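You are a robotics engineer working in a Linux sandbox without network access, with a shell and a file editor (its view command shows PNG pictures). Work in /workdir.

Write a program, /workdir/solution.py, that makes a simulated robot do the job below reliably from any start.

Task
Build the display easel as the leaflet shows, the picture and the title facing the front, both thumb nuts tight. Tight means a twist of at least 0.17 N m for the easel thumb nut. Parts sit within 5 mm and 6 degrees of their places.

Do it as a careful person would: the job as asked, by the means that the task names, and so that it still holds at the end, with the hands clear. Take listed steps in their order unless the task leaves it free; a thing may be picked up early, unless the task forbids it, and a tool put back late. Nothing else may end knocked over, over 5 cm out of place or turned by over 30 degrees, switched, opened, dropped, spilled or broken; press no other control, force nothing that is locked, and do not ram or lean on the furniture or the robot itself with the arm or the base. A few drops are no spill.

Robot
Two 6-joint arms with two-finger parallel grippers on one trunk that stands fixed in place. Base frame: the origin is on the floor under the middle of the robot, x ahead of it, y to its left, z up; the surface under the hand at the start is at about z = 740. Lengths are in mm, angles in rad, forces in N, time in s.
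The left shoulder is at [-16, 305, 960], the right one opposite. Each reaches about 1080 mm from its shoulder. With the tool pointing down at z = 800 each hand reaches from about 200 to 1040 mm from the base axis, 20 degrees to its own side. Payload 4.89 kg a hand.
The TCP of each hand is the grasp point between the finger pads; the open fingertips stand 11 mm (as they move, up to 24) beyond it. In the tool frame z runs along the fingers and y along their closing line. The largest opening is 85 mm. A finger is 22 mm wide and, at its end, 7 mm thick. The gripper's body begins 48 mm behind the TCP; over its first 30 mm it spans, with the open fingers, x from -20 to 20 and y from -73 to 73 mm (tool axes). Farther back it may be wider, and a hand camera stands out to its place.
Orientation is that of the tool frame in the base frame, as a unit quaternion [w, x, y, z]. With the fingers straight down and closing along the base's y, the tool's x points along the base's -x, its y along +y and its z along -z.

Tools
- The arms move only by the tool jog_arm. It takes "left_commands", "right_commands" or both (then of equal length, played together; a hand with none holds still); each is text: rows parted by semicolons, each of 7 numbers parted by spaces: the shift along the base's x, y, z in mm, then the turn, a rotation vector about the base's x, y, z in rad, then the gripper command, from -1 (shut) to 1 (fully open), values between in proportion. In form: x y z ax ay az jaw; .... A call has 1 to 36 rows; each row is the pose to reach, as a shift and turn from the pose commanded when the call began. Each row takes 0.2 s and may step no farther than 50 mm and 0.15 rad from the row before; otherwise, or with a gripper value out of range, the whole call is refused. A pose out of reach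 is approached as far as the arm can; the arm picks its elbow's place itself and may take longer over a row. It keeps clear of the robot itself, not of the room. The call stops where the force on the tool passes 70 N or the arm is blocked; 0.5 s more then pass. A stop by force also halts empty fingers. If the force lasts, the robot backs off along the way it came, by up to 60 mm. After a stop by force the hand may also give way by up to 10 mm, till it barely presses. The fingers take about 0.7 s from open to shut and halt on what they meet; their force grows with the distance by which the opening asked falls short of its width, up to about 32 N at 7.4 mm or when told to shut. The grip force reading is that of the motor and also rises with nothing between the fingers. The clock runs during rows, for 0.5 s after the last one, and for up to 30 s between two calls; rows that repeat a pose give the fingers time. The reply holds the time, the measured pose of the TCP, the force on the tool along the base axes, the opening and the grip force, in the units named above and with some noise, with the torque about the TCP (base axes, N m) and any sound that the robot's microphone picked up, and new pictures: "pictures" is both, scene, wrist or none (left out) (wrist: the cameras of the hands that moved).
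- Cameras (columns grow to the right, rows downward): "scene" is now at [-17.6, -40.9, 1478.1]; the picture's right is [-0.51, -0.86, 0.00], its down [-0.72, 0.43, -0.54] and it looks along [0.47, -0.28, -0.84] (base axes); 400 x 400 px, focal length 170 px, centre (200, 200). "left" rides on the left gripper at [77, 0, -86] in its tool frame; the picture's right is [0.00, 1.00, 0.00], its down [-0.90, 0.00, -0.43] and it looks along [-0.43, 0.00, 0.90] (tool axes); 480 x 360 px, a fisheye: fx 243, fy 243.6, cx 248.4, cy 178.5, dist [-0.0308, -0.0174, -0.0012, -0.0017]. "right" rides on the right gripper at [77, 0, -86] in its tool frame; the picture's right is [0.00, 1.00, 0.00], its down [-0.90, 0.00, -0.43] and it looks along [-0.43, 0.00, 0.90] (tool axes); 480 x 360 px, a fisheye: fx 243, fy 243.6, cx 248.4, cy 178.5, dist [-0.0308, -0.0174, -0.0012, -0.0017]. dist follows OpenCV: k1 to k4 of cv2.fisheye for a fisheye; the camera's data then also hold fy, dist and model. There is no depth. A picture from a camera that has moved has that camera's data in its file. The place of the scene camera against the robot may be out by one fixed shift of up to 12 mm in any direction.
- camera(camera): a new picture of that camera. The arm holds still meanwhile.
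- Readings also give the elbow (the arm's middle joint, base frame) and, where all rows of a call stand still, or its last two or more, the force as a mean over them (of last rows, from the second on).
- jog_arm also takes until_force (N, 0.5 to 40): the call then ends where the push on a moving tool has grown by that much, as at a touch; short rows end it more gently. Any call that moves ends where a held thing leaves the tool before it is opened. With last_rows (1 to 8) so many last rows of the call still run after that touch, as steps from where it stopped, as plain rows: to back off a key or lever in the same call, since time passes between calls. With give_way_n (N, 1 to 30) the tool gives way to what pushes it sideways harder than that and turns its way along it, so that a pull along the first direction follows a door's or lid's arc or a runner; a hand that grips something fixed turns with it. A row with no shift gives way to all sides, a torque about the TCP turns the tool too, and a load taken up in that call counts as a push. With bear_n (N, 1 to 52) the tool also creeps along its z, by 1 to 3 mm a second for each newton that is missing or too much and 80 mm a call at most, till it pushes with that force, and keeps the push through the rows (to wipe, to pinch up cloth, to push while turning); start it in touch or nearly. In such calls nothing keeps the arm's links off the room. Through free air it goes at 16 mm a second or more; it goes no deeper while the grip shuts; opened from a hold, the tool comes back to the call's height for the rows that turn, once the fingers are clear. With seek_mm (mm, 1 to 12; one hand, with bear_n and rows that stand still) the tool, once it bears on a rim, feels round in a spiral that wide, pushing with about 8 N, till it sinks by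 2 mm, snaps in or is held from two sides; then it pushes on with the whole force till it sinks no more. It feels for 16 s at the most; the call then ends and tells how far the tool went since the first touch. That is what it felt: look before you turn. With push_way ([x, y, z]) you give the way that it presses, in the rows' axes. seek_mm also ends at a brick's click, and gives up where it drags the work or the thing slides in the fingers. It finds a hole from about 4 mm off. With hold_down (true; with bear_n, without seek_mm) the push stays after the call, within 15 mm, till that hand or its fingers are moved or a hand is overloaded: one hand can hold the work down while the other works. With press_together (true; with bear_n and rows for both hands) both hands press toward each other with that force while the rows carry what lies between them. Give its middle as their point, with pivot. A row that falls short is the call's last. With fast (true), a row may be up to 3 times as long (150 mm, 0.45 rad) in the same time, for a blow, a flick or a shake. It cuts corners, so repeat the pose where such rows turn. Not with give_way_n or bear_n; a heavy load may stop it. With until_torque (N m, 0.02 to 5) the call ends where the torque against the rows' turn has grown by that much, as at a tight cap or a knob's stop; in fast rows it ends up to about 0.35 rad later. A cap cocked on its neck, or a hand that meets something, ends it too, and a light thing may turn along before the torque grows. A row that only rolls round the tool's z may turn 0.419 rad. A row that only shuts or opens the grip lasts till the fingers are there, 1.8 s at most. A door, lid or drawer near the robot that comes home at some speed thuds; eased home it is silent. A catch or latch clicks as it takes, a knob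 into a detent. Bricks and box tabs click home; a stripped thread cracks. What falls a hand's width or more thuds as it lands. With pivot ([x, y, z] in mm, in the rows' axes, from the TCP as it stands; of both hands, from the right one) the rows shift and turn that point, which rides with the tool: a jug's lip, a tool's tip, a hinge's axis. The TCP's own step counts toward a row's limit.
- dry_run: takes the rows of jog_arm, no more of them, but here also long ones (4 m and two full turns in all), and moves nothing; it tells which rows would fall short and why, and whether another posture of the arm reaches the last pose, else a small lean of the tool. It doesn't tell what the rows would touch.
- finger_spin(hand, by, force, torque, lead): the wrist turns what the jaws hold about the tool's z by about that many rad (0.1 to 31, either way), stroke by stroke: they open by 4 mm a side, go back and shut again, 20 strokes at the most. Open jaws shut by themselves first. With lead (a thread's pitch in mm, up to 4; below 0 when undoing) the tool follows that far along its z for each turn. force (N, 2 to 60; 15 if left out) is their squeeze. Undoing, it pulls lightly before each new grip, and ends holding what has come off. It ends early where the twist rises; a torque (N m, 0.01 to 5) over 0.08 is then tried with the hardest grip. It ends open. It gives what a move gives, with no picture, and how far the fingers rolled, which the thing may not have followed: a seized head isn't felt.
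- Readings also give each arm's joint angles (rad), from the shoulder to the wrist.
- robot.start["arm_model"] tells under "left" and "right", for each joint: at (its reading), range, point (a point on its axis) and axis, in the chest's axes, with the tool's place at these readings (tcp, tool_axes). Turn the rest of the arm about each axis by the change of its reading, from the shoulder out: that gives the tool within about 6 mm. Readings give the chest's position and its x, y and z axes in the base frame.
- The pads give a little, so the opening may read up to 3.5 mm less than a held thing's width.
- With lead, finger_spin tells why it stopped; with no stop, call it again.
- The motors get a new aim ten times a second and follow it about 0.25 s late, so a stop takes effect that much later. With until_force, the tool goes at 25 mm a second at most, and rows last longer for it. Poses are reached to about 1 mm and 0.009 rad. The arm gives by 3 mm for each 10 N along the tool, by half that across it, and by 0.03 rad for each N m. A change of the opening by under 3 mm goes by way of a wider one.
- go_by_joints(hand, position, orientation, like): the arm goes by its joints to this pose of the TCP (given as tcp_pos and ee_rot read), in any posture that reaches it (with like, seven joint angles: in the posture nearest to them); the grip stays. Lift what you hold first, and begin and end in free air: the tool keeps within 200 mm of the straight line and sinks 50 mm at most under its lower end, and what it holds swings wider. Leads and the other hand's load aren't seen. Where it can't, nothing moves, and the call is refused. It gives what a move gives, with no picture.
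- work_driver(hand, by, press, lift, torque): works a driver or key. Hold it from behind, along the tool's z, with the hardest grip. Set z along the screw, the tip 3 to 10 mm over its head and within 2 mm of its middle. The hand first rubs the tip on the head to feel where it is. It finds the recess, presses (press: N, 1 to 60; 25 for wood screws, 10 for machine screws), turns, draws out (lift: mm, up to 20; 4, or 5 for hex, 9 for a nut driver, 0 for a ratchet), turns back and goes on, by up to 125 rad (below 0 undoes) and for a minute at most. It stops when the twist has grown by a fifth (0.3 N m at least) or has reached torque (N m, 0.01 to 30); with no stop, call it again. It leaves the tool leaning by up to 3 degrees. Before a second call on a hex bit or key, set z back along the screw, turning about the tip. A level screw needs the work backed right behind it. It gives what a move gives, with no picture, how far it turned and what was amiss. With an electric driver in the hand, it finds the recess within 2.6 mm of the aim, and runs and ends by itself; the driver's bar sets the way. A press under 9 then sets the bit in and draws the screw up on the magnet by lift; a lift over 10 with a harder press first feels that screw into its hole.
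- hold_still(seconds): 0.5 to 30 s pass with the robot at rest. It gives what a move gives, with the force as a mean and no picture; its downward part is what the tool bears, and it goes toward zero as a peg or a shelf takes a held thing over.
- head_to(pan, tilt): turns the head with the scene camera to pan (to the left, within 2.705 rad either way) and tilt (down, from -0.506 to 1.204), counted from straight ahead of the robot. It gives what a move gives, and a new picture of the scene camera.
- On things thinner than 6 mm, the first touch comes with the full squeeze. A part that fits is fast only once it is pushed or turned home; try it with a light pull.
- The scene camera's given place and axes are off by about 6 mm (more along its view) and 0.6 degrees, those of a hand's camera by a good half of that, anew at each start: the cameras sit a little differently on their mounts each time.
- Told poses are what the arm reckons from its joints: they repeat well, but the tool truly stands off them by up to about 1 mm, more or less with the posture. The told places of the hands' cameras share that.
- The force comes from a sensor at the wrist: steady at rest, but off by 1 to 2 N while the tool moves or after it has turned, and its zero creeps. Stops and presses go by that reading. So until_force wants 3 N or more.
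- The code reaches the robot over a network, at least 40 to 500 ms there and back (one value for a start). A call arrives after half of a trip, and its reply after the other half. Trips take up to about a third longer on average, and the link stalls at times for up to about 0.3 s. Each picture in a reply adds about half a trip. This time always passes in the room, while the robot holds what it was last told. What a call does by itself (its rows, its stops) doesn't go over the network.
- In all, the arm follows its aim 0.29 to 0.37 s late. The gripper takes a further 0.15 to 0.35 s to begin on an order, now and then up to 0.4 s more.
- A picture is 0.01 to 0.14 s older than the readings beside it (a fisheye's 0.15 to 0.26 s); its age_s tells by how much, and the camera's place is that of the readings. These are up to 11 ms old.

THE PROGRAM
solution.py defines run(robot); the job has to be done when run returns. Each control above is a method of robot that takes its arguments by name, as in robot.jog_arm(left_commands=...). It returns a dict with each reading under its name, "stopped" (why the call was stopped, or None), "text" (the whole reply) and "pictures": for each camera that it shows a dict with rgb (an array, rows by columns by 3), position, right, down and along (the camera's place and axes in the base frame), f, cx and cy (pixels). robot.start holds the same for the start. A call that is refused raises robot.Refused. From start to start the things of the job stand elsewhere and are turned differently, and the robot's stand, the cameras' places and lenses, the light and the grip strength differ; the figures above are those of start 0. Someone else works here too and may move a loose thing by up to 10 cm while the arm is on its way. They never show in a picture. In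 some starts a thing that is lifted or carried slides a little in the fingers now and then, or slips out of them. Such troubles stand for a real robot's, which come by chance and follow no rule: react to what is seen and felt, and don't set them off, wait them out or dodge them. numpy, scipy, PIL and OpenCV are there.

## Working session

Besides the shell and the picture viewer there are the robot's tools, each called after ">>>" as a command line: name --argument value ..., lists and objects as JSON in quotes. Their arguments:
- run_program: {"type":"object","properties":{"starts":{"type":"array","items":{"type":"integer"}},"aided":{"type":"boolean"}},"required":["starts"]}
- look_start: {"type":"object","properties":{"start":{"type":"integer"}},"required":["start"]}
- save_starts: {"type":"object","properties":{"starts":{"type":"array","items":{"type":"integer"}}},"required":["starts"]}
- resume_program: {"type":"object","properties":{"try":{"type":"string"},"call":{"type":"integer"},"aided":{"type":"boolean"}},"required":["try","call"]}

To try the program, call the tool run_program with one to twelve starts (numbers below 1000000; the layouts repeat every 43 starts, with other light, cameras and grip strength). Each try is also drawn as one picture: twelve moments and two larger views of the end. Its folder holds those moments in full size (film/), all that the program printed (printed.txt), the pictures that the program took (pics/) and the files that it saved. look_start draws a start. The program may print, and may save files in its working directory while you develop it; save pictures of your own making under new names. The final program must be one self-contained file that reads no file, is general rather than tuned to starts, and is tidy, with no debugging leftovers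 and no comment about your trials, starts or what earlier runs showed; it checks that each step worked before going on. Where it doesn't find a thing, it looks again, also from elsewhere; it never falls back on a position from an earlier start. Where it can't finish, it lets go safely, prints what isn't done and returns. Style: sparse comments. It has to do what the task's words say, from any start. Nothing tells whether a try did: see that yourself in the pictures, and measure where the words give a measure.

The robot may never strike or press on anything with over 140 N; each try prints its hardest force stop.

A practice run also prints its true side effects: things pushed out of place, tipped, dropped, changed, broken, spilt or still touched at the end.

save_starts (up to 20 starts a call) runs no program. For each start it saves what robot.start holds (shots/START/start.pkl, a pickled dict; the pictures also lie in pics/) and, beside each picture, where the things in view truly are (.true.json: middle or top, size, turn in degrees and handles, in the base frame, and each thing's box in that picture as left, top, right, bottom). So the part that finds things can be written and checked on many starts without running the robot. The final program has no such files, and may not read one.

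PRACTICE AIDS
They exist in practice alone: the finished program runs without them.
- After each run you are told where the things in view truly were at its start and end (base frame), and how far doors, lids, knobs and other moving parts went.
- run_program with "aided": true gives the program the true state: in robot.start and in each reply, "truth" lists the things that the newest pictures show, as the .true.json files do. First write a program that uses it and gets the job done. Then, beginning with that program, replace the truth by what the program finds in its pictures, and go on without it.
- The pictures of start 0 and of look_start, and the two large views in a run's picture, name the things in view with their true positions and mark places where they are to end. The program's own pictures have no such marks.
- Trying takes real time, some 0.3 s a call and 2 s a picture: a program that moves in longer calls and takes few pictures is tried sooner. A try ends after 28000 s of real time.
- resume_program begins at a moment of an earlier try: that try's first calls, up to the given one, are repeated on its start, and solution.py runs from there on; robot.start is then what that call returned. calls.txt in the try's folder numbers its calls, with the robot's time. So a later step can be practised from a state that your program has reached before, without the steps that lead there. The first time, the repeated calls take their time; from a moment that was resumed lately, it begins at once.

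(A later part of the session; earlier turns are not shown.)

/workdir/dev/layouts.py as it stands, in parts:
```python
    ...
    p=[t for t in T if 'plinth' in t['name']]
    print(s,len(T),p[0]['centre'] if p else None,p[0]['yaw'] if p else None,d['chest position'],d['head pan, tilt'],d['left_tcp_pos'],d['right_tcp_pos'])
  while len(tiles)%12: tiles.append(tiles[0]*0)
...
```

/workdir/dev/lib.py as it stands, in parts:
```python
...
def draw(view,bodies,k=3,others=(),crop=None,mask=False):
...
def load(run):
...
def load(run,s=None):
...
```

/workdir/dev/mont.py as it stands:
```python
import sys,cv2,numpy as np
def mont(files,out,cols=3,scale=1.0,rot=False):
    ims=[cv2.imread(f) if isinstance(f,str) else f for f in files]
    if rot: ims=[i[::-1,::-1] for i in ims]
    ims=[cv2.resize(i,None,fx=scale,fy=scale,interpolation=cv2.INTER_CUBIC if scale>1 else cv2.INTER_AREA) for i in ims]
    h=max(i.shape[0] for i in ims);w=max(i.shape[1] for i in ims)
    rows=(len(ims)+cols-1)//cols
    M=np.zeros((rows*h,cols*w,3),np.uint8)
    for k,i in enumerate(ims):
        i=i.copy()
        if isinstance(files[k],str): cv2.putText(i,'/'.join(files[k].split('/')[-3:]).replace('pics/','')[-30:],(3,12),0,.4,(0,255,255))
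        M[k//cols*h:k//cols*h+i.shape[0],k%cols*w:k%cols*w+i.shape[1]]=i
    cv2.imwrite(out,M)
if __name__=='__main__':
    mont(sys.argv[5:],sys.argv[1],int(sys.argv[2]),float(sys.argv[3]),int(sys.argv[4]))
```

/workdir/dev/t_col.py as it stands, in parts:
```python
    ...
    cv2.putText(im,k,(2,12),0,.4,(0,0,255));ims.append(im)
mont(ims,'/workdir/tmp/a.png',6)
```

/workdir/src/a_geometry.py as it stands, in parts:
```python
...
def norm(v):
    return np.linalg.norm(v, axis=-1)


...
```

```bash
cd /workdir; cat src/i_build.py src/y_run.py; cat dev/lib.py dev/sub.py dev/slides.py dev/t_held.py dev/fake.py
```

```text
# ---------------------------------------------------------------- building

TIGHT = 0.2
# Where to try a part that does not go in at once: widening rings round the aim.
DABS = [(0.0, 0.0)] + [(r * np.sin(a * DEG), r * np.cos(a * DEG)) for r, first in ((1.3, 0), (2.3, 30))
                       for a in np.add(first, (0, 180, 60, 240, 120, 300))]
# The built part that a part has to meet, and the offset of that one which is mere play.
GUIDES = {PEG: (POST, 0.0), PICTURE: (LEDGE, 0.0), CLAMP: (PICTURE, 0.4), WASHER: (RAIL, 1.0), NUT: (WASHER, 0.3)}


def see_seat(cell, step, arm, views):
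    """Where the held part has to end, as the views show it."""
    cell.see_easel(views, arm.load)
    seat = cell.plinth.T @ step.seat
    if step.shape in GUIDES:
        shape, play = GUIDES[step.shape]
        guide = min((b for b in cell.built if b.shape is shape), key=lambda b: norm(b.middle - seat[:3, 3]))
        slack = [1, 0.2, 0, 0, 0, 0] if shape is POST else [1.5, 1.5, 0.1, 0, 0, 0 if shape is WASHER else 0.015]
        spans = {0: (1, 1)} if shape is POST else {0: (5, 1), 1: (5, 1)}
        seen = refit(guide, views, spans, slack, cell.built + [arm.load], doubt=0.15)
        offset = put(seen.T @ inv(guide.T), seat[:3, 3])[:2] - seat[:2, 3]
        log(' guide', offset @ seat[:2, :2], '%.2f %.0f' % (seen.match, seen.seen), err(cell, seen))  #D
        if seen.match > 0.5 and seen.seen > 15:
            seat[:2, 3] += unit(offset) * max(0.0, norm(offset) - play)
    return seat


def put_in(cell, step, arm):
    """Takes the held part to its seat, or a nut to the start of its thread; returns the seat."""
    def hand(gap, aside=0 * X):
        return seat @ pose(aside - gap * step.way) @ inv(arm.load.T)

    def short():
        return ((step.shape.corners - put(inv(seat) @ arm.tool @ arm.load.T, step.shape.corners)) @ step.way).max()

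    seat, views = cell.plinth.T @ step.seat, []
    overhead = -arm.load.T[0, :3] * [1, 1, 0]
    looks = {WASHER: (60 * overhead, 24 * overhead), NUT: (60 * overhead, 24 * overhead), LEDGE: (-60 * Y, 0 * Y),
             PICTURE: (-50 * Y, 0 * Y), CLAMP: (-50 * Y, 0 * Y), RAIL: (-40 * Y, 0 * Y)}
    for gap, aside in zip((28, 12), looks.get(step.shape, (0 * Y, 0 * Y))):
        target = hand(step.travel + gap, aside)
        if views and apart(arm.tool, target)[1] < 0.1:
            arm.follow([hand(step.travel + 28, aside), target], 14, pictures="wrist")
        else:
            arm.go(target, pictures="wrist")
        views.append(arm.view())
        see_load(arm, views[-1])
        seat = see_seat(cell, step, arm, views)
        if not usable(cell, step, arm):
            raise Trouble(f"the {step.name} has slid too far in the fingers")
    way, across = seat[:3, :3] @ step.way, np.array([X, np.cross(X, step.way)])
    gap, end = step.travel + 4, THREAD if step.shape is NUT else 0.0
    leeway = 3.0 if step.shape in (PEG, CLAMP) else min((step.travel - end) / 2, 10)
    for dab in DABS[:3] if step.shape in (PEG, LEDGE, CLAMP) else DABS:
        start = hand(gap, dab @ across)
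        arm.follow([start], 8)
        arm.settle(start)
        miss = seat[:3, :3].T @ (arm.tool[:3, 3] - start[:3, 3])  #D
        arm.reach((gap - end + 1.3) * way, 5, 1.0, pictures="wrist")
        if step.shape not in (WASHER, NUT):
            see_load(arm, arm.view())
        log(' dab', np.array(dab), 'miss', miss, 'short %.1f' % short(), (inv(seat) @ arm.tool @ arm.load.T)[:3, 3], arm.opening, bool(cell.reading['stopped']), err(cell, Body(step.shape, seat)))  #D
        if short() - end < leeway:
            return seat
        gap = short() + 5 if step.travel > 40 else max(step.travel, short()) + 4
        arm.follow([hand(short(), dab @ across), hand(gap, dab @ across)], 8)
    arm.follow([hand(gap), hand(step.travel + 28)], 10)
    cell.site = None
    raise Trouble(f"the {step.name} does not go home")


def usable(cell, step, arm):
    """Whether the part can be put in as it now sits in the fingers."""
    load = arm.load
    if load.shape is not step.shape or load.grip not in step.shape.grips:
        return False
    shift, turn = apart(inv(load.T), load.grip.T)
    if shift < 2 and turn < 0.02:
        return True
    hand = hand_balls(load.width + 16)
    rooms = []
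    for grip in (load.grip.T, inv(load.T)):
        poses = lines(*(cell.plinth.T @ pose(-gap * step.way) @ step.seat @ grip for gap in (step.travel + 28, 0)))
        rooms.append(gap_to(cell.built, put(poses, hand[:, :3]), hand[:, 3]))
    log(' usable? %.1f %.1f' % (shift, turn / DEG), np.array(rooms))  #D
    return (shift < 12 and turn < 0.3 and rooms[1] > min(rooms[0] - 2, 2)
            and stroke_room(arm, step, cell.plinth.T, inv(load.T), load.width) > 1)


def try_twist(arm):
    """Grips the nut, turns it on till it resists, and returns the twist that it bore."""
    def moment():
        return np.mean([arm.jog([arm.aim])[arm.name + "_moment"][2] for _ in range(3)])

    arm.set_opening(0)
    arm.jog(arm.aim @ turned(np.arange(1, 37)[:, None] * 0.015 * Z), until_torque=TIGHT + 0.04)
    loaded = moment()
    arm.set_opening(38)
    return loaded - moment()


def tighten(cell, step, arm):
    """Starts the nut on its thread, runs it down with the post held upright, and proves that it is tight."""
    def spin(by, **options):
        reply = cell.call("finger_spin", hand=arm.name, by=by, force=20, lead=PITCH * np.sign(by), **options)
        note(arm, 'spun')  #D
        arm.aim = arm.tool
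        arm.set_opening(38)
        arm.follow([raised(home, 2)], 33)
        return reply

    home = cell.plinth.T @ step.seat @ arm.load.grip.T
    arm.follow([pose((home[:3, 3] - arm.aim[:3, 3]) * [1, 1, 0]) @ arm.aim], 3)
    arm.load = None
    for _ in range(3):
        arm.set_opening(0)
        arm.jog(arm.aim @ turned(np.linspace(0, 1.2, 11)[:, None] * Z), bear_n=max(1.0, arm.unladen[2] + 6))
        rolled = 0.0
        for _ in range(7):
            reply = spin(12, torque=TIGHT + 0.02)
            rolled += reply["fingers rolled"]
            if "nothing" in (reply["stopped"] or ""):
                return False
            if reply["stopped"] and rolled > 4 * THREAD / PITCH:
                for _ in range(3):
                    twist = try_twist(arm)
                    log(' twist %.3f' % twist)  #D
                    if twist > TIGHT:
                        print(f"{step.name}: bears a twist of {twist:.2f} N m")
                        return True
            elif reply["stopped"] and rolled < 8:
                spin(-rolled - 3)
                break
    return False


def inspect(cell, step, seat, views):
    """The step's part as the views show it at its seat, or None; and whether it is home."""
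    shape, axis = step.shape, int(abs(step.way).argmax())
    swing = min(0.03, 2 / norm(shape.high - shape.middle))
    slack = [1.5, 1.5, 1.5, swing, swing, 0 if shape in (WASHER, NUT) else swing]
    spans = {0: (3, 1.5), 1: (3, 1.5), axis: (12, 1.5)}
    seen = refit(Body(shape, seat), views, spans, slack, cell.built, pose(shape.middle), 0.2)
    shift, turn = apart(seen.T @ pose(shape.middle), seat @ pose(shape.middle))
    log(' seen #%d' % len(LOG), put(inv(seat), seen.middle) - shape.middle, rotvec(inv(seat) @ seen.T) / DEG, '%.2f %.0f' % (seen.match, seen.seen), err(cell, Body(shape, seat)))  #D
    if seen.match < 0.45:
        return None, False
    return seen, shift < 3.5 and turn < 5 * DEG


def is_home(cell, step, seat, arm, grip, views):
    """Checks the part after it was let go. One that sits wrongly is taken out again, a lost one looked for."""
    part, home = inspect(cell, step, seat, views) if views else (None, False)
    if not home:
        views = [cell.look_at(put(seat, step.shape.middle), (200, 260, 320), leans, cell.plinth.T)
                 for leans in ((55, 45, 35), (25, 35, 15))]
        cell.see_easel(views)
        part, home = inspect(cell, step, cell.plinth.T @ step.seat, views)
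    if part is None:
        look_for_fallen(cell, step.shape, seat[:3, 3])
    elif not home and step.shape is not NUT:
        way_out = seat[:3, :3] @ step.way_out
        arm.go(pose(way_out) @ part.T @ grip.T, grip.width + 16)
        grasp(cell, part, Hold(arm, grip, grip.T, grip.width + 16, 0), way_out)
        arm.load.source = cell.source
        arm.follow([pose(seat[:3, :3] @ step.way * -(step.travel + 28)) @ arm.aim], 8)
    return home


def fetch(cell, step):
    """Takes up a part for the step, or does what has to be done before that is possible."""
    parts = [b for b in cell.loose if b.shape is step.shape]
    if not parts:
        return cell.take_stock(cell.overview())
    seats = list(seatings(cell, step, cell.plinth.T))
    if not seats:
        raise Trouble(f"no arm reaches the place of the {step.name}")
    options = [(hold, part) for part in parts for hold in direct_holds(part, part.T, seats)]
    if options:
        hold, part = min(options, key=lambda o: o[0].cost)
        pick(cell, part, hold)
    elif not any(rearrange(cell, part, lambda T: any(direct_holds(part, T, seats, 9))) for part in parts):
        cell.take_stock(cell.overview())
        raise Trouble(f"there is no way to take hold of the {step.shape.name}")


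def advance(cell, step):
    """Does the next thing that the step needs; tells whether the step is done."""
    if cell.site is None:
        cell.find_easel()
    arm = next((a for a in cell.arms if a.load), None)
    if arm is None:
        fetch(cell, step)
        return False
    arm.load.tries += 1
    if arm.load.tries > 2 or not usable(cell, step, arm):
        put_back(cell, arm)
        return False
    seat, grip, cell.source = cell.plinth.T @ step.seat, arm.load.grip, arm.load.source
    try:
        seat = put_in(cell, step, arm)
    except Slip as slip:
        if norm(slip.point[:2] - seat[:2, 3]) > 40 or step.shape is NUT:
            raise
        print(f"{step.name}: {slip}")
        log('SLIP at seat')  #D
    tight = step.shape is not NUT or tighten(cell, step, arm)
    arm.aim, arm.load = arm.tool, None
    arm.set_opening(grip.width + 16)
    arm.follow([pose(seat[:3, :3] @ step.way_out) @ arm.aim], 14, pictures="wrist")
    if not is_home(cell, step, seat, arm, grip, [arm.view()]):
        return False
    if not tight:
        raise Stuck(f"the {step.name} does not get tight")
    cell.built.append(Body(step.shape, cell.plinth.T @ step.seat))
    return True


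def place_plinth(cell, steps):
    """Works toward a plinth that faces the robot, with every step within reach; tells whether it does."""
    def suits(T, skew):
        return T[:3, 1] @ cell.table.T[:3, 1] > np.cos(skew * DEG) and all(
            any(grip.cost < SPARE for _, grip, _ in seatings(cell, step, T)) for step in steps)

    for arm in (a for a in cell.arms if a.load):
        put_back(cell, arm)
    if not cell.built:
        cell.take_stock(cell.overview())
        return False
    confirm(cell, cell.plinth, cell.look_at(cell.plinth.middle - 60 * cell.table.T[:3, 1], (210, 260, 320)))
    if suits(cell.plinth.T, 28):
        cell.site = cell.plinth.T
        return True
    rearrange(cell, cell.plinth, lambda T: all(suits(T @ pose(shift), 22) for shift in (3 * (X + Y), -3 * (X + Y))))
    return False

# ---------------------------------------------------------------- the job

def persist(cell, name, attempt):
    """Repeats the attempt till it reports success, looking round again after what goes wrong."""
    last, troubles = None, 0
    for _ in range(30):
        try:
            trouble, last = last, None
            if isinstance(trouble, Slip) and trouble.shape is not PLINTH:
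                look_for_fallen(cell, trouble.shape, trouble.point)
            elif trouble and troubles % 3 == 0:
                cell.take_stock(cell.overview())
            if attempt():
                return
        except Trouble as trouble:
            print(f"{name}: {trouble}")
            log('TROUBLE', trouble, '#%d' % len(LOG))  #D
            last, troubles = trouble, troubles + 1
            if troubles > 9:
                break
    raise Stuck(f"the {name} could not be put in its place")


def stand_clear(cell):
    for arm in cell.arms:
        with contextlib.suppress(Trouble):
            if arm.load:
                put_back(cell, arm)
    for arm in cell.arms:
        with contextlib.suppress(Trouble):
            if cell.table and apart(arm.tool, arm.rest)[0] > 20:
                arm.park()


def run(robot):
    cell, steps = Cell(robot), leaflet_steps()
    try:
        cell.get_bearings()
        persist(cell, "plinth", lambda: place_plinth(cell, steps))
        while steps:
            keep(cell, 13 - len(steps), steps[0].name)  #D
            persist(cell, steps[0].name, lambda: advance(cell, steps[0]))
            steps.pop(0)
        print("The easel is built.")
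    except (Stuck, Trouble) as reason:
        print(f"Stopped: {reason}. Not done: {', '.join(step.name for step in steps)}.")
        log('GIVE UP', reason)  #D
    stand_clear(cell)
import glob,sys,pickle,os
sys.path.insert(0,'/workdir/dev')
for _f in sorted(glob.glob('/workdir/src/[a-y]_*.py')): exec(compile(open(_f).read(),_f,'exec'))
from mont import mont
log=lambda *a:None;err=note=stock=keep=log;LOG=[];HELD=[]
np.set_printoptions(suppress=True,precision=2,linewidth=160)
NAMES={'weighted easel plinth':PLINTH,'easel post':POST,'tusk peg':PEG,'thick washer':WASHER,'wide picture ledge':LEDGE,'display picture':PICTURE,'clamp bar':CLAMP,'head rail':RAIL,'sloped title block':TITLE,'easel thumb nut':NUT,'grooved picture block':STAND}
def draw(view,bodies,k=3,others=(),crop=None,mask=False):
    im=(255*(view.data['rgb'][...,::-1]/255.)**.75).astype(np.uint8)
    if mask: im[~view.clear,0]=160
    im=cv2.resize(im,None,fx=k,fy=k,interpolation=cv2.INTER_CUBIC);U=[]
    for b in bodies:
        o=Outline(b,view,list(others)+list(bodies))
        for u in o.uv:
            x,y=((u+.5)*k).astype(int); im[y:y+(2 if k>2 else 1),x:x+(2 if k>2 else 1)]=(0,255,0)
        U.append(o.uv)
    if crop and len(U[0]):
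        c=np.clip((U[0].mean(0)*k).astype(int),crop,[im.shape[1]-crop,im.shape[0]-crop]); im=im[c[1]-crop:c[1]+crop,c[0]-crop:c[0]+crop]
    return im
def start(s): return pickle.load(open(f'/workdir/shots/{s}/start.pkl','rb'))
def backproject(view,uv):
    d=view.data;x=(uv[0]-d['cx'])/d['f'];y=(uv[1]-d['cy'])/d['fy'];r=np.hypot(x,y);t=r;k=d['dist']
    for _ in range(20): t=r/(1+k[0]*t**2+k[1]*t**4+k[2]*t**6+k[3]*t**8)
    return view.eye[:3,:3]@np.array([x/r*np.sin(t),y/r*np.sin(t),np.cos(t)])
def tcp(r,h):
    q=r[h+'_ee_rot'];return pose(r[h+'_tcp_pos'],Rotation.from_quat(q[1:]+q[:1]).as_rotvec())
def load(run):
    st,L=pickle.load(open(glob.glob(f'/workdir/runs/{run:03d}_*/log.pkl')[0],'rb'))[:2]
    cams={h:Camera(MOUNT) for h in('right','left')};V={}
    for k,r in enumerate([st]+[l[2] for l in L]):
        for h in cams:
            if h in (r.get('pictures') or {}):
                v=View(r['pictures'][h],cams[h],r[h+'_grip_width']);v.tool[:3,3]=r[h+'_tcp_pos'];v.hand=h;v.reply=r;V[k if k else h]=v
    if 'left' in V and 'right' in V:
        for h in cams: calibrate(cams[h],[V[h]])
        find_table([View(st['pictures']['scene'],Camera(np.eye(4))),V['right'],V['left']])
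        for h in cams: calibrate(cams[h],[v for v in list(V.values())[:8] if v.hand==h and v.opening>84])
    return st,L,V
def load(run,s=None):
    st,L,S,H=pickle.load(open(glob.glob(f'/workdir/runs/{run:03d}_start{"*" if s is None else s}/log.pkl')[0],'rb'))
    cams={h:Camera(MOUNT) for h in('right','left')};V={}
    for c,a in zip(cams.values(),list(S.values())[0]['arms']): c.mount,c.gain=a[2:]
    for k,r in enumerate([st]+[l[2] for l in L]):
        for h in cams:
            if h in (r.get('pictures') or {}) and h+'_tcp_pos' in r:
                v=View(r['pictures'][h],cams[h],r[h+'_grip_width']);v.tool[:3,3]=r[h+'_tcp_pos'];v.hand=h;v.reply=r;V[k if k else h]=v
    return L,V,S,H
BY={x.name:x for x in NAMES.values()}
def sub(f,a,b):
    import glob
    f=glob.glob(f'/workdir/src/{f}_*.py')[0] if len(f)==1 else f
    s=open(f).read();assert s.count(a)==1,(f,a,s.count(a));open(f,'w').write(s.replace(a,b))
from lib import *
def true_shift(v,sh,T):
    b=Body(sh,v.tool@T);c=[t for t in v.reply.get('truth') or [] if NAMES.get(t['name']) is sh]
    if not c: return np.zeros(3),0
    t=min(c,key=lambda t:norm(t['centre']-b.middle))
    return t['centre']-b.middle,t['tilt']-np.arccos(np.clip(b.T[2,2],-1,1))/DEG
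if __name__=='__main__':
  for f in sorted(glob.glob('/workdir/runs/%03d_*'%int(sys.argv[1]))):
    s=int(f.split('start')[1]);L,V,S,H=load(int(sys.argv[1]),s);last=None
    for k,h,n,T,(k0,T0) in H:
        if k0!=last: last=k0;d0,t0=true_shift(V[k0],BY[n],T0);p,pt=np.zeros(3),0
        d,t=true_shift(V[k],BY[n],T0);d=V[k].tool[:3,:3].T@(d-d0)
        if (norm((d-p)[[0,2]])>2.2 or abs(t-pt)>2.5) and 'until_force' not in L[k-1][1]: print(s,k,n,(d-p).round(1),'tilt %.0f'%(t-pt),'g',-V[k].tool[2,:3].round(1))
        p,pt=d,t
import lib
from lib import *
from slides import true_shift
from types import SimpleNamespace as NS
rng=np.random.default_rng(0);E={}
for run,s,kmax in eval(sys.argv[1]):
    L,V,S,H=load(run,s);last=None
    for k,h,n,T,(k0,T0) in H:
        if k>kmax: break
        st=[x for x in S.values() if x['call']<=k];built=[Body(BY[a],b) for a,b in st[-1]['built']] if st else []
        if k0!=last:
            last=k0;arm=NS(name=h,opening=V[k0].opening,tool=V[k0].tool,view=lambda:V[k0],cell=NS(built=built));arm.load=Load(BY[n],T0,arm,None);arm.load.first=0;d0,_=true_shift(V[k0],BY[n],T0)
        see_load(arm,V[k]);keepT=arm.load.T;d,t=true_shift(V[k],BY[n],keepT);D=pose(-15*Z)@keepT@inv(T0)@pose(15*Z)
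        if n in sys.argv[2:] or norm(d-d0)>2.5: print(s,k,n,'moved',D[[0,2],3].round(1),'%.1f'%(rotvec(D)[1]/DEG),'err',(d-d0).round(1),'tilt %.0f m%.2f'%(true_shift(V[k],BY[n],T0)[1],arm.load.match))
        for dz in (2,5):
            g=-V[k].tool[2,:3];arm.load.T=pose(-dz*g*[1,0,1])@keepT;see_load(arm,V[k])
            E.setdefault((n,dz),[]).append(norm(put(arm.load.T,BY[n].corners)-put(keepT,BY[n].corners)).max())
        arm.load.T=keepT
for k,v in E.items(): print(k,len(v),np.percentile(v,[50,80,100]).round(1),end='; ')
import lib
from lib import *
from layouts import things
from ba import truth_bodies
R=pickle.load(open('/workdir/tmp/tables.pkl','rb'))
class Fake:
    class Refused(Exception): pass
    def __init__(s,k): s.start=start(k)
def cell_for(k):
    c=Cell(Fake(k));c.furnish(Body(TABLE,R[k][0]),Body(LEAFLET,R[k][1]));c.loose=truth_bodies(things(k))
    c.plinth=c.loose.pop(0);c.built=[c.plinth]
    return c
if __name__=='__main__':
  import time;t=time.time();o=[];H={}
  def moved(c,p,h,T):
    d=c.table.T[:3,:3].T@(put(T,p.shape.middle)-p.middle);o.append(f"{p.shape.name[-5:]}:{'c' if h.grip else 's'}{h.arm.name[0]}{d[0]:.0f},{d[1]:.0f},{rotvec(T@inv(p.T))[2]/DEG:.0f}");p.T=T
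  lib.pick=lambda c,p,h:H.update(p=p,h=h)
  lib.set_down=lambda c,a,T,pl:moved(c,H.pop('p'),H['h'],T)
  lib.slide=moved;lib.confirm=Cell.look_at=lambda *a:None
  for k in eval(sys.argv[1]):
    c=cell_for(k);o.clear();t1=time.time();arms=''
    try:
      assert any(place_plinth(c,leaflet_steps()) for _ in range(5))
      for st in leaflet_steps():
        if any(b.shape is st.shape for b in c.loose):
          for _ in range(5):
            fetch(c,st)
            if 'p' in H: c.loose.remove(H.pop('p'));arms+=H['h'].arm.name[0];break
          else: o.append('LOOP')
        c.built.append(Body(st.shape,c.plinth.T@st.seat))
    except (Trouble,AssertionError) as e: o.append('FAIL %s %d'%(e,len(c.built)))
    print('%2d %.0fs l%d'%(k,time.time()-t1,arms.count('l')),*(o if len(sys.argv)>2 or len(o)>4 else [x for x in o if x[:4] in('lint','FAIL','LOOP')]+[len(o)]),end=' | ',flush=True)
```

```bash
cd /workdir; dev/lg 19 3 '/== 4/,$' | head -70
```

```text
== 4 ledge call 94 t 256.8
confirm #95 ledge [-.4 .6 .5] .97 327 q .86 true[.3 .5 .2]
 shut #99 r [583.4 -602.9 763.6] w 44.1
 plinth [-.1 -1 0] .01 1.00 47 true[-.7 .6 .8]
 plinth [-.1 -1 0] .00 1.00 47 true[-.7 .6 .8]
 dab [0 0] miss [.3 -.1 -.2] short .2 [.4 .4 -.2] 44.1 False true[0 -.3 .1]
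 seen #107 [.6 -.1 .3] [0 .2 0] .98 213 true[0 -.3 .1]
== 5 picture call 107 t 296.9
confirm #108 picture [-.2 -.7 .1] .89 105 q .75 true[-.3 .7 .4]
 shut #114 r [633.8 -141.5 845.9] w 15.9
 plinth [-.2 -.8 0] -.11 1.00 97 true[-.6 .3 .8]
 guide [.2 -.3] .96 180 true[-.2 -.1 .1]
 inhand #118 SLID [0 0 2.2] 1.7 s37 q .66 .73 .78 true[1.1 -.1 2.5]
 plinth [-.1 -.9 0] -.10 .97 289 true[-.7 .4 .9]
 guide [.2 -.3] .97 221 true[-.2 -.1 .2]
 usable? 2.2 1.6 [10.1 10.7]
 dab [0 0] miss [0 .2 -.6] short .8 [1.1 .1 0] 15.9 False true[1.8 .2 3.2] y0 t2
 seen #122 [0 .1 .3] [-.1 -.6 -.2] .91 91 true[1.8 .2 3.2] y0 t2
== 6 clamp bar call 122 t 333.2
confirm #124 clamp bar [-.3 .2 -.2] .97 213 q .85 true[-.2 .8 .6]
 shut #128 r [591.2 -677.8 764.6] w 29.9
 plinth [.5 -.6 0] .02 .57 7 true[-1.3 .1 .8]
 guide [-.1 .3] .58 91 true[2.1 -.5 3.2] y-0 t2
 plinth [.4 -.8 0] -.12 .94 59 true[-1.2 .3 .8]
 guide [-.5 .3] .58 91 true[2 -.5 3.1] y-0 t2
 dab [0 0] miss [.5 .3 .1] short 3.9 [.2 -.1 3.8] 29.9 True true[.6 -.4 5.1] y0 t1
 dab [0 1.3] miss [0 .1 -.1] short 4.3 [1 1.7 3.2] 29.9 True true[.3 1.6 4.1] y0 t1
 dab [0 -1.3] miss [.6 0 .1] short 4.0 [.8 -.8 3.4] 29.9 True true[.8 -1.4 4.1] y0 t1
TROUBLE the clamp bar does not go home #147
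site .71 392 true[-.9 -.6 .8]
 plinth [.7 -.7 0] .02 .61 7 true[-1.6 .1 .8]
 guide [-.1 -.6] .55 89 true[1.9 -.5 3.1] y-0 t2
 plinth [.6 -1 0] -.07 .94 58 true[-1.4 .4 .8]
 guide [-.6 .3] .55 89 true[1.8 -.5 3.1] y-0 t2
 dab [0 0] miss [.3 -.2 -.2] short 3.9 [.1 -.1 3.4] 29.9 True true[.5 -.4 4.1] y0 t1
 dab [0 1.3] miss [.5 -.4 -.2] short 6.1 [.3 1.2 4.7] 29.9 True true[.3 .6 6.1]
 dab [0 -1.3] miss [-.2 .1 -.3] short 4.2 [-.3 -1.5 3.2] 29.9 True true[-.4 -1.5 4.1] y0 t1
TROUBLE the clamp bar does not go home #167
site .73 394 true[-.8 -.5 .8]
 inhand #173 SLID [.2 0 3.5] -1.2 s140 q .50 .76 .79 true[.3 .2 .3]
 down #175 r [591.9 -678.1 769.7] w 29.9
confirm #178 clamp bar [.6 -.6 0] .95 213 q .84 true[.2 .4 .6]
 shut #182 r [592 -678.8 764.8] w 29.9
 plinth [.7 -.8 0] .02 .53 8 true[-1.4 .3 .8]
 guide [.4 -.9] .57 89 true[1.6 -.2 3.1] y-0 t2
 plinth [.6 -.8 0] -.03 .94 59 true[-1.4 .3 .8]
 guide [-.2 0] .57 89 true[1.5 -.2 3.1] y-0 t2
 dab [0 0] miss [.4 .1 .2] short 4.7 [.3 0 4.6] 29.9 True true[.3 -.4 5.1]
 dab [0 1.3] miss [.2 -.5 .4] short 4.7 [.7 1.6 4] 29.9 True true[0 1.6 5.1] y0 t1
 dab [0 -1.3] miss [.1 0 -.2] short 4.4 [.4 -.7 4.3] 29.9 True true[.3 -.4 5.1]
TROUBLE the clamp bar does not go home #201
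stock (14, 'MISS', ['clamp bar'], 'FALSE', [])
site .92 375 true[-.3 -.2 .8]
 inhand #215 SLID [-.1 0 2.9] -.1 s142 q .61 .74 .74 true[0 0 .6]
 plinth [.4 -.6 0] .02 .30 8 true[-.8 .4 .8]
 guide [.6 -.2] .53 93 true[1.7 -.5 3.1] y-0 t2
 usable? 2.9 .2 [28.6 31.8]
 plinth [.5 -.6 0] .04 .90 59 true[-.8 .4 .8]
 guide [.2 .4] .54 93 true[1.7 -.5 3.1] y-0 t2
 usable? 2.8 .3 [28.6 31.9]
 inhand #219 SLID [.1 0 3.2] -.1 s106 q .64 .86 .86 true[-.6 -.3 .9] y0 t1
 dab [0 0] miss [-.1 .1 -.3] short 4.5 [.3 1 4.3] 29.9 True true[-.3 .6 5.1] y0 t1
 dab [0 1.3] miss [.1 -.3 -.1] short 4.3 [.3 1 3.5] 29.9 True true[-.3 .6 5.1] y0 t1
 dab [0 -1.3] miss [0 -.6 .2] short 4.2 [.4 -1 3.4] 29.9 True true[0 -1.4 4.1] y0 t1
TROUBLE the clamp bar does not go home #230
site .70 391 true[-.8 -.6 .8]
 down #238 r [591.3 -678.7 770.8] w 29.9
confirm #241 clamp bar [-.3 -.3 .2] .96 213 q .81 true[-.4 .1 .4]
 shut #245 r [591.9 -679.1 764.8] w 29.9
 plinth [.5 -.8 0] .03 .49 7 true[-1.2 .2 .8]
```

```bash
cd /workdir; dev/lg 19 27 '/== 4/,$' | head -60
```

```text
== 4 ledge call 288 t 810.2
rearrange ledge right carry [-17.7 17.7 0] [0 0 0]
confirm #289 ledge [.2 -.2 .1] .97 347 q .85 true[.3 .6 0]
 shut #292 r [749.1 -20.3 763.5] w 44.0
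 down #296 r [731.5 -2.2 763.3] w 44.0
confirm #301 ledge [.5 .1 .1] .91 337 q .75 true[-.8 .4 0] y1 t0
 shut #306 l [715.1 -19.8 764] w 44.0
 plinth [-.3 -1.3 0] -.02 1.00 44 true[-.7 .7 .7]
 plinth [-.3 -1.3 0] -.02 1.00 45 true[-.7 .7 .7]
 dab [0 0] miss [0 -.4 -.5] short -.3 [.6 .2 -.3] 44.0 False true[.1 .1 0] y1 t0
 seen #315 [.2 -.1 1.5] [.2 .3 0] .99 208 true[.1 .1 0]
== 5 picture call 315 t 899.6
confirm #316 picture [1.1 -.9 .1] .79 106 q .68 true[.5 1.3 0]
 shut #321 l [370.2 268.5 846] w 16.0
 plinth [-.6 -2.3 0] -.27 1.00 100 true[-.4 1.7 .7]
 guide [.2 .3] .91 163 true[.2 .8 0]
 inhand #324 SLID [.1 -.1 2.2] 1.7 s37 q .58 .72 .75 true[1 .4 2.9] y1 t0
 plinth [-.2 -.9 0] -.07 .79 268 true[-.7 .3 .7]
 guide [0 -.9] .93 238 true[.1 .6 0]
 usable? 2.0 1.7 [10.1 10.6]
 dab [0 0] miss [-.1 .2 0] short 1.3 [.5 .4 .8] 16.0 False true[1.5 .8 3] y-0 t2
 seen #329 [0 .1 -.3] [0 -.7 .1] .94 89 true[.9 0 3] y-0 t2
== 6 clamp bar call 329 t 941.9
rearrange clamp bar right carry [-176.8 -35.3 0] [0 0 0]
confirm #331 clamp bar [-.2 .3 -.1] .96 185 q .83 true[-.5 0 .6]
 shut #334 r [855.9 -8.6 765.9] w 30.0
 down #338 r [679.7 -44.4 766] w 30.0
confirm #342 clamp bar [.3 -1.2 .1] .94 213 q .80 true[.3 .4 .3]
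 shut #347 l [719.5 -6.6 765.2] w 30.0
 plinth [.5 -.7 0] .02 1.00 7 true[-1.5 .1 .7]
 guide [-.3 -.3] .52 90 true[1.2 -.6 3] y-1 t2
 plinth [0 -.8 0] -.11 .85 81 true[-1 .2 .7]
 guide [-.4 -.5] .53 90 true[1 -.6 3] y-1 t2
 dab [0 0] miss [-.1 -.2 -.2] short 5.1 [.1 .6 5] 30.0 True true[.6 .5 6]
 dab [0 1.3] miss [-.3 -.1 .1] short 5.3 [-.1 1.1 5.1] 30.0 True true[-.2 1.1 6]
 dab [0 -1.3] miss [-.3 0 .2] short 4.8 [0 -1 4.7] 30.0 True true[.8 -.9 6]
TROUBLE the clamp bar does not go home #364
site .93 418 true[-1.1 -.6 .7]
 plinth [.8 -.8 0] .02 1.00 7 true[-1.9 .2 .7]
 guide [-.5 -1.3] .91 89 true[1 -.5 3] y-1 t2
 plinth [.1 -.8 0] -.04 .87 78 true[-1.2 .2 .7]
 guide [-.4 -.6] .93 89 true[.8 -.5 3] y-1 t2
 dab [0 0] miss [-.1 .5 .1] short 5.1 [.3 .6 4.9] 30.0 True true[.4 .6 6]
 dab [0 1.3] miss [.3 -.3 .3] short 5.0 [0 1.5 4.2] 30.0 True true[.2 2 5] y-0 t1
 dab [0 -1.3] miss [-.2 -.3 -.5] short 3.8 [-.2 -1.1 3.6] 30.0 True true[0 -1.6 5] y-0 t1
TROUBLE the clamp bar does not go home #383
site .93 417 true[-1.1 -.5 .7]
 down #391 l [719.7 -7.3 765.7] w 30.0
confirm #394 clamp bar [.5 -.7 0] .91 212 q .78 true[.5 .3 .3]
 shut #400 l [720 -7.4 765.4] w 30.0
 STOP #402 l [708.5 30.7 952.1] w .0 heard: thud stopped in row 10 (left hand): the held thing left the tool; the commanded pose is now the measured one
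TROUBLE the clamp bar slipped out of the fingers #403
fallen [698.5 10.5 747.9] [0 0 1] true[-.2 .7 .1] y0 t180
confirm #406 clamp bar [-.1 -.2 0] .92 212 q .74 true[0 .7 .1] y0 t180
 shut #409 l [698.6 9.9 765.6] w 30.0
 inhand #411 SLID [0 0 3.9] .0 s148 q .50 .80 .79 true[.4 .4 1.4] y-0 t180
 plinth [.6 -.6 0] .02 .92 7 true[-1.7 .2 .7]
 guide [-.4 -1.2] .53 91 true[1.6 .2 3] y-1 t2
 usable? 4.0 .1 [28.6 32.6]
 plinth [.3 -.8 0] -.00 .87 80 true[-1.4 .3 .7]
```

```bash
cd /workdir; for d in runs/01[4-9]*; do [ -f $d/log.txt ] && echo $d $(grep -c ' shut' $d/log.txt) $(grep -c 'left the tool' $d/log.txt); done | tr '\n' ';'; echo; dev/lg 19 38 '/== 1/,$' | head -90
```

```text
runs/014_start24 0 0;runs/015_start24 0 0;runs/016_start24 0 0;runs/017_start24 0 0;runs/018_start3 13 1;runs/018_start8 13 0;runs/019_start12 21 0;runs/019_start16 20 1;runs/019_start27 16 1;runs/019_start3 13 0;runs/019_start38 11 3;runs/019_start8 16 0;
== 1 left post call 20 t 69.7
confirm #21 post [-1.1 0 .2] 1.00 160 q .87 .74 true[-.2 -.1 -.6] y-0 t90
 shut #27 l [485.8 -137.3 767.4] w 15.9
 STOP #29 l [501.3 -150.4 885] w .0 heard: thud stopped in row 10 (left hand): the held thing left the tool; the commanded pose is now the measured one
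TROUBLE the post slipped out of the fingers #30
fallen [464.9 -139.6 748] [-1 0 0] true[0 -.1 -27.1] y3 t90
confirm #34 post [-1.4 .3 .1] 1.00 145 q .90 .85 true[.1 .3 -28.5] y-7 t90
 shut #38 l [468.1 -139.1 767.8] w 15.9
 inhand #41 SLID [-1.4 0 1.9] 9.7 s104 q .44 .46 .79 true[-2.1 1.1 -25.9] y-90 t170
 plinth [.6 -1.1 0] -.11 .92 198 true[-.5 1.3 .4]
 usable? 4.2 9.7 [40 40]
 inhand #42 SLID [-2.8 0 0] 8.5 s112 q .50 .53 .84 true[-4.5 .9 -26.9] y-90 t173
 plinth [.7 -.9 -.1] -.13 .92 353 true[-.6 1.1 .4]
 usable? 8.7 18.3 [40 40]
TROUBLE the left post has slid too far in the fingers #42
 usable? 8.7 18.3 [40 40]
 down #46 l [471.9 -139.3 773.6] w 15.9
confirm #49 post [-3.5 .2 .1] 1.00 144 q .87 .84 true[.3 .7 -29] y-28 t90
 shut #53 l [464.5 -138.8 768] w 15.9
 inhand #56 SLID [-2.8 .1 2.4] 12.2 s104 q .37 .47 .85 true[-4.1 .4 -26.9] y-90 t169
 plinth [.8 -.6 -.1] -.08 .92 199 true[-.8 .8 .4]
 usable? 6.2 12.2 [40 40]
 inhand #57 SLID [-2.9 0 -2.4] 8.5 s113 q .50 .57 .82 true[-4.6 .4 -28.9] y-90 t175
 plinth [.9 -.7 -.1] -.11 .93 339 true[-.9 .9 .4]
 usable? 10.8 20.7 [40 40]
TROUBLE the left post has slid too far in the fingers #57
stock (14, 'MISS', ['post', 'clamp bar'], 'FALSE', [('clamp bar', array([363.4, -585.3, 747.6]))])
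 usable? 10.8 20.7 [40 40]
 down #70 l [472.4 -139.1 774] w 15.9
confirm #73 post [0 0 .1] 1.00 147 q .88 .83 true[.5 .7 -28.8] y-37 t90
 shut #76 l [464.7 -138.6 767.6] w 15.9
 inhand #79 SLID [-2.9 .1 2.9] 12.2 s105 q .38 .41 .83 true[-3.3 .2 -27.3] y-90 t169
 plinth [.8 -1.1 -.1] -.11 .93 198 true[-.7 1.3 .4]
 usable? 6.0 12.2 [40 40]
 inhand #80 SLID [-1.4 -.1 -2.9] 7.3 s114 q .47 .53 .81 true[-3.7 1 -28.2] y90 t174
 plinth [.9 -.9 -.1] -.14 .93 338 true[-.8 1.1 .4]
 usable? 9.0 19.5 [40 40]
TROUBLE the left post has slid too far in the fingers #80
 usable? 9.0 19.5 [40 40]
 down #84 l [472.2 -138.2 772.7] w 15.9
confirm #87 post [.4 1.4 .1] 1.00 148 q .90 .83 true[.5 .1 -28.5] y-13 t90
 shut #91 l [465.2 -137.3 767.9] w 15.9
 inhand #94 SLID [-2.7 .1 1.8] 12.2 s105 q .43 .45 .84 true[-2.7 .4 -27.5] y-89 t169
 plinth [.7 -1.2 -.1] -.09 .93 199 true[-.6 1.4 .4]
 usable? 5.7 12.2 [40 40]
 inhand #95 SLID [-1.4 -.1 -1.5] 8.5 s110 q .42 .49 .82 true[-4 .3 -28.2] y90 t172
 plinth [.8 -1 -.1] -.14 .91 336 true[-.7 1.2 .4]
 usable? 9.2 20.7 [40 40]
TROUBLE the left post has slid too far in the fingers #95
 usable? 9.2 20.7 [40 40]
 down #99 l [472.3 -137.3 772] w 15.9
confirm #102 post [-.5 .1 .1] 1.00 147 q .81 .76 true[.6 .1 -29.1] y61 t90
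 shut #106 l [464.3 -137 767.8] w 15.9
 STOP #108 l [471.1 -145 905.1] w .0 stopped in row 9 (left hand): the held thing left the tool; the commanded pose is now the measured one
TROUBLE the post slipped out of the fingers #109
fallen [453.2 -124.5 748.1] [0 -1 0] true[.1 .1 -27.8] y36 t90
confirm #114 post [-1.5 .2 .1] .92 158 q .79 .74 true[.1 .2 -29.3] y36 t90
 shut #117 l [456.5 -125.4 768.1] w 15.9
 inhand #120 [0 .2 -.1] -.0 s117 q .48 .50 .56 true[0 1.3 -28.7] y-89 t179
 plinth [-.5 1 0] -.38 .59 180 true[16.6 -.5 .3]
 plinth [-.5 1.1 0] -.75 .60 336 true[16.6 -.5 .3]
 inhand #124 [0 -.1 0] -.0 s116 q .32 .33 .45 true[-.4 -.2 21.9] y-90 t179
 dab [0 0] miss [0 .3 -.4] short .8 [.9 1.4 .7] 15.9 False true[-.1 .3 22.6] y90 t179
 seen #126 [.1 .1 -.1] [-.1 0 0] .25 146 true[-30.9 62.5 -117.4] y-28 t90
 plinth [-.5 .9 0] -.55 .52 296 true[16.6 -.3 .3]
 seen #128 [-.3 -.3 -1.4] [0 .2 0] .16 305 true[-30.6 63.1 -117.4] y-28 t90
fallen [575.4 -164.9 748.3] [-1 0 0] true[.3 -.3 -.1] y27 t90
rearrange post left carry [0 25 0] [0 0 0]
confirm #131 post [-1.2 -.3 .1] .98 135 q .90 .74 true[.4 .9 .2] y-23 t90
 shut #135 l [543.2 -113 765.8] w 15.9
TROUBLE something lies where the post was to be set down #140
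 down #143 l [543 -87.9 766.6] w 15.9
confirm #146 post [0 .2 .1] 1.00 167 q .92 .81 true[.3 .5 .5] y-30 t90
 shut #150 l [568.6 -130.8 768.2] w 15.9
 plinth [.7 .4 0] -.61 .52 137 true[15.4 .2 .3]
 plinth [.5 .2 -.1] -.80 .51 320 true[15.6 .4 .4]
 dab [0 0] miss [.3 0 -.4] short 22.8 [1.1 -.1 22.7] 15.9 True true[-.1 .1 23.6]
 dab [0 1.3] miss [-.1 .1 .6] short 22.7 [.8 1.4 22.6] 15.9 True true[-1.1 1.1 23.6]
 inhand #165 SLID [-1.6 0 .4] -.0 s110 q .71 .74 .81 true[-2.1 .3 -.5]
 dab [0 -1.3] miss [-.2 .2 0] short 23.1 [1 -1.1 23.1] 15.9 True true[-1.1 -.9 22.6]
 dab [1.1 .7] miss [-.1 0 -.3] short 22.9 [1 .5 22.9] 15.9 True true[-1.1 1.1 22.6]
 dab [-1.1 -.7] miss [.4 .3 -.4] short 23.0 [-.9 -.4 23] 15.9 True true[-3.1 .2 22.6]
 dab [1.1 -.6] miss [.3 .1 -.3] short 23.0 [1 -.6 23] 15.9 True true[-1.1 .1 23.6]
 dab [-1.1 .7] miss [-.1 .3 .6] short 23.2 [-1.5 .6 23.1] 15.9 True true[-4.1 1.2 23.6]
 dab [1.1 2] miss [.3 .2 -.4] short 23.1 [1.3 2.6 23.1] 15.9 True true[-1 3.1 22.6]
 dab [-1.2 -2] miss [-.2 .1 .4] short 23.0 [-.9 -1.6 23] 15.9 True true[-4.2 -1.8 22.6]
 dab [2.3 0] miss [0 -.1 -.4] short 23.3 [2.1 -.7 23.3] 15.9 True true[-.1 .1 23.6]
 dab [-2.3 0] miss [0 .2 .1] short 24.4 [-2.6 .1 24.3] 15.9 True true[-5.1 .3 23.6]
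 dab [1.1 -2] miss [.1 0 .5] short 24.2 [1.7 -2.4 24.1] 15.9 True true[-1.2 -1.9 23.6]
 dab [-1.2 2] miss [.4 .5 .1] short 23.9 [-.9 2.7 23.9] 15.9 True true[-3 2.2 23.6]
```

```bash
cd /workdir; cd dev; python3 slides.py 19
```

```text
12 66 post [-2.  -0.7 -1.6] tilt 0 g [0.9 0.  0.5]
12 401 thumb nut [ 0.5 -0.5 -0.2] tilt 180 g [0. 0. 1.]
16 29 post [-1.1 -0.7  2.2] tilt -0 g [0.8 0.  0.6]
16 90 post [-1.3 -1.1  1.8] tilt 0 g [0.7 0.  0.7]
27 410 clamp bar [-0.1 -0.1 -0. ] tilt 180 g [-0.  0.  1.]
27 411 clamp bar [-0.1  0.1  2.7] tilt -0 g [ 0. -0.  1.]
27 462 clamp bar [ 0.6  0.2 -0.5] tilt 180 g [ 0. -0.  1.]
27 523 clamp bar [-0.1  0.2  0.4] tilt 180 g [0. 0. 1.]
27 586 clamp bar [-0.1  0.   0.5] tilt 179 g [0. 0. 1.]
3 73 peg [0.9 0.1 2.6] tilt 2 g [ 0.4 -0.   0.9]
3 74 peg [-0.1  0.1 -0.7] tilt -6 g [ 0.5 -0.   0.9]
3 173 clamp bar [ 0.5 -0.9  4.2] tilt -2 g [-0.  0.  1.]
3 215 clamp bar [-0.2 -0.3  3.2] tilt -0 g [-0.  0.  1.]
3 299 clamp bar [-0.8 -0.1  0.8] tilt -4 g [-0. -0.  1.]
3 356 clamp bar [ 0.3 -0.7  7. ] tilt -0 g [-0. -0.  1.]
3 371 clamp bar [0.7 0.  4. ] tilt 1 g [-0. -0.  1.]
38 15 post [-0.2 -0.7  3. ] tilt 1 g [ 0.8 -0.   0.6]
38 41 post [ 22.9 -27.7  15.6] tilt 169 g [ 0.8 -0.   0.6]
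38 42 post [ 0.7 -0.2 -1.9] tilt -7 g [ 0.9 -0.   0.5]
38 44 post [-26.5  28.4  -9.7] tilt -144 g [-0.3 -0.   0.9]
38 56 post [ 24.3 -28.7  14.4] tilt 169 g [ 0.8 -0.   0.6]
38 57 post [-0.5  0.  -1.8] tilt -7 g [ 0.9 -0.   0.4]
38 68 post [-26.9  29.   -6.7] tilt -139 g [-0.3 -0.   1. ]
38 79 post [ 24.4 -28.7  15.8] tilt 169 g [ 0.8 -0.   0.6]
38 80 post [-0.6  0.8 -3. ] tilt -8 g [ 0.9 -0.   0.4]
38 82 post [-26.4  28.5  -7.5] tilt -141 g [-0.3 -0.   0.9]
38 94 post [ 23.9 -28.   14.9] tilt 169 g [0.8 0.  0.6]
38 95 post [ 0.2 -0.2 -3. ] tilt -10 g [ 0.9 -0.   0.4]
38 97 post [-26.5  28.2  -6.9] tilt -138 g [-0.3  0.   1. ]
38 120 post [39.2  9.  -3.5] tilt 179 g [ 0.8 -0.   0.6]
8 141 head rail [ 1.2 -0.1  2.8] tilt -0 g [-0. -0.  1.]
```

```bash
cd /workdir/dev; cat > /tmp/a.py <<'E'
from lib import *
L,V,S,H=load(19,38)
ims=[draw(V[k],[],k=1) for k in (21,34,49,114)]
cv2.imwrite('/workdir/tmp/a.png',np.vstack([np.hstack(ims[:2]),np.hstack(ims[2:])]))
p=None
for k,(n,kw,r) in enumerate(L,1):
    for t in r.get('truth') or []:
        if 'plinth' in t['name'] and (p is None or norm(np.subtract(t['centre'],p))>1.5): p=t['centre'];print(k,p,t['yaw'])
for k in range(106,121): print(k,L[k-1][0],L[k-1][2]['left_tcp_pos'],L[k-1][2]['left_ft_force'],[l for l in L[k-1][2]['text'].split('\n') if 'heard' in l])
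E
PYTHONPATH=. python3 /tmp/a.py
```

```text
Traceback (most recent call last):
  File "/tmp/a.py", line 1, in <module>
    from lib import *
  File "/workdir/dev/lib.py", line 3, in <module>
    for _f in sorted(glob.glob('/workdir/src/[a-y]_*.py')): exec(compile(open(_f).read(),_f,'exec'))
                                                            ~~~~^^^^^^^^^^^^^^^^^^^^^^^^^^^^^^^^^^^^
  File "/workdir/src/a_geometry.py", line 6, in <module>
    import cv2
ModuleNotFoundError: No module named 'cv2'
```

View /workdir/tmp/a.png

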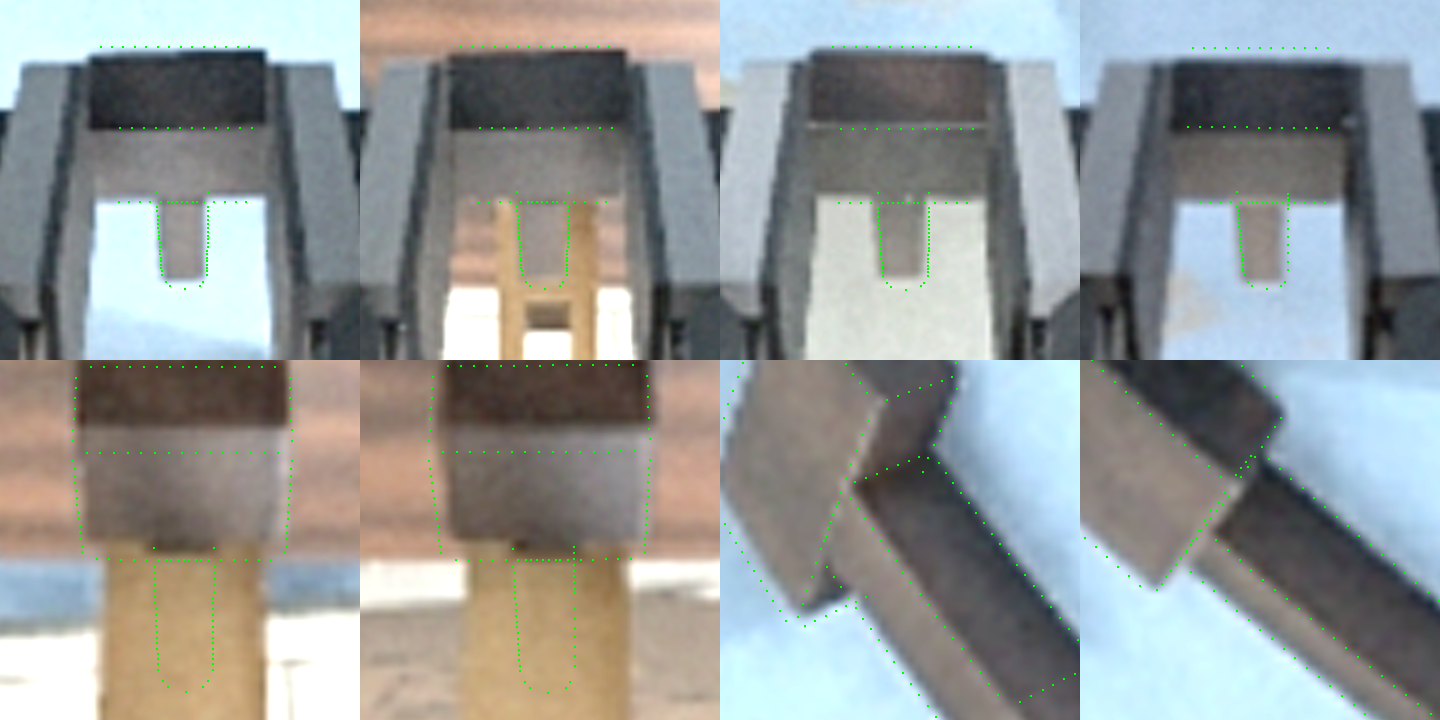

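```bash
cd /workdir/dev; cp /tmp/a.py q.py; python3 q.py
```

```text
1 [506.0, -287.0, 755.0] -87.0
120 [507.0, -303.0, 755.0] -88.0
106 jog_arm [464.3, -137.0, 767.8] [-0.1, -0.3, 0.4] []
107 jog_arm [464.5, -137.2, 803.2] [0.0, 0.3, -0.8] []
108 jog_arm [471.1, -145.0, 905.1] [-0.1, 0.3, 0.3] []
109 hold_still [471.0, -145.0, 905.1] [0.0, 0.1, 0.5] []
110 jog_arm [522.6, -160.4, 931.0] [-0.8, -0.9, -0.4] []
111 jog_arm [542.4, -149.1, 974.8] [-0.8, -2.7, -3.9] []
112 jog_arm [393.8, -149.5, 976.6] [0.1, -4.2, -0.8] []
113 jog_arm [436.6, -143.8, 882.2] [0.6, -1.4, 1.3] []
114 jog_arm [457.4, -125.9, 822.8] [0.1, -0.2, 0.3] []
115 jog_arm [456.6, -125.4, 789.0] [0.3, -0.4, 0.2] []
116 jog_arm [456.6, -125.4, 768.0] [0.4, -0.1, -0.3] []
117 jog_arm [456.5, -125.4, 768.1] [-0.1, 0.2, 0.7] []
118 jog_arm [456.6, -125.3, 802.7] [0.2, -0.2, -0.8] []
119 jog_arm [482.2, -167.0, 856.6] [0.9, -1.9, 0.6] []
120 jog_arm [490.7, -200.9, 912.9] [0.1, -4.6, 0.6] []
```

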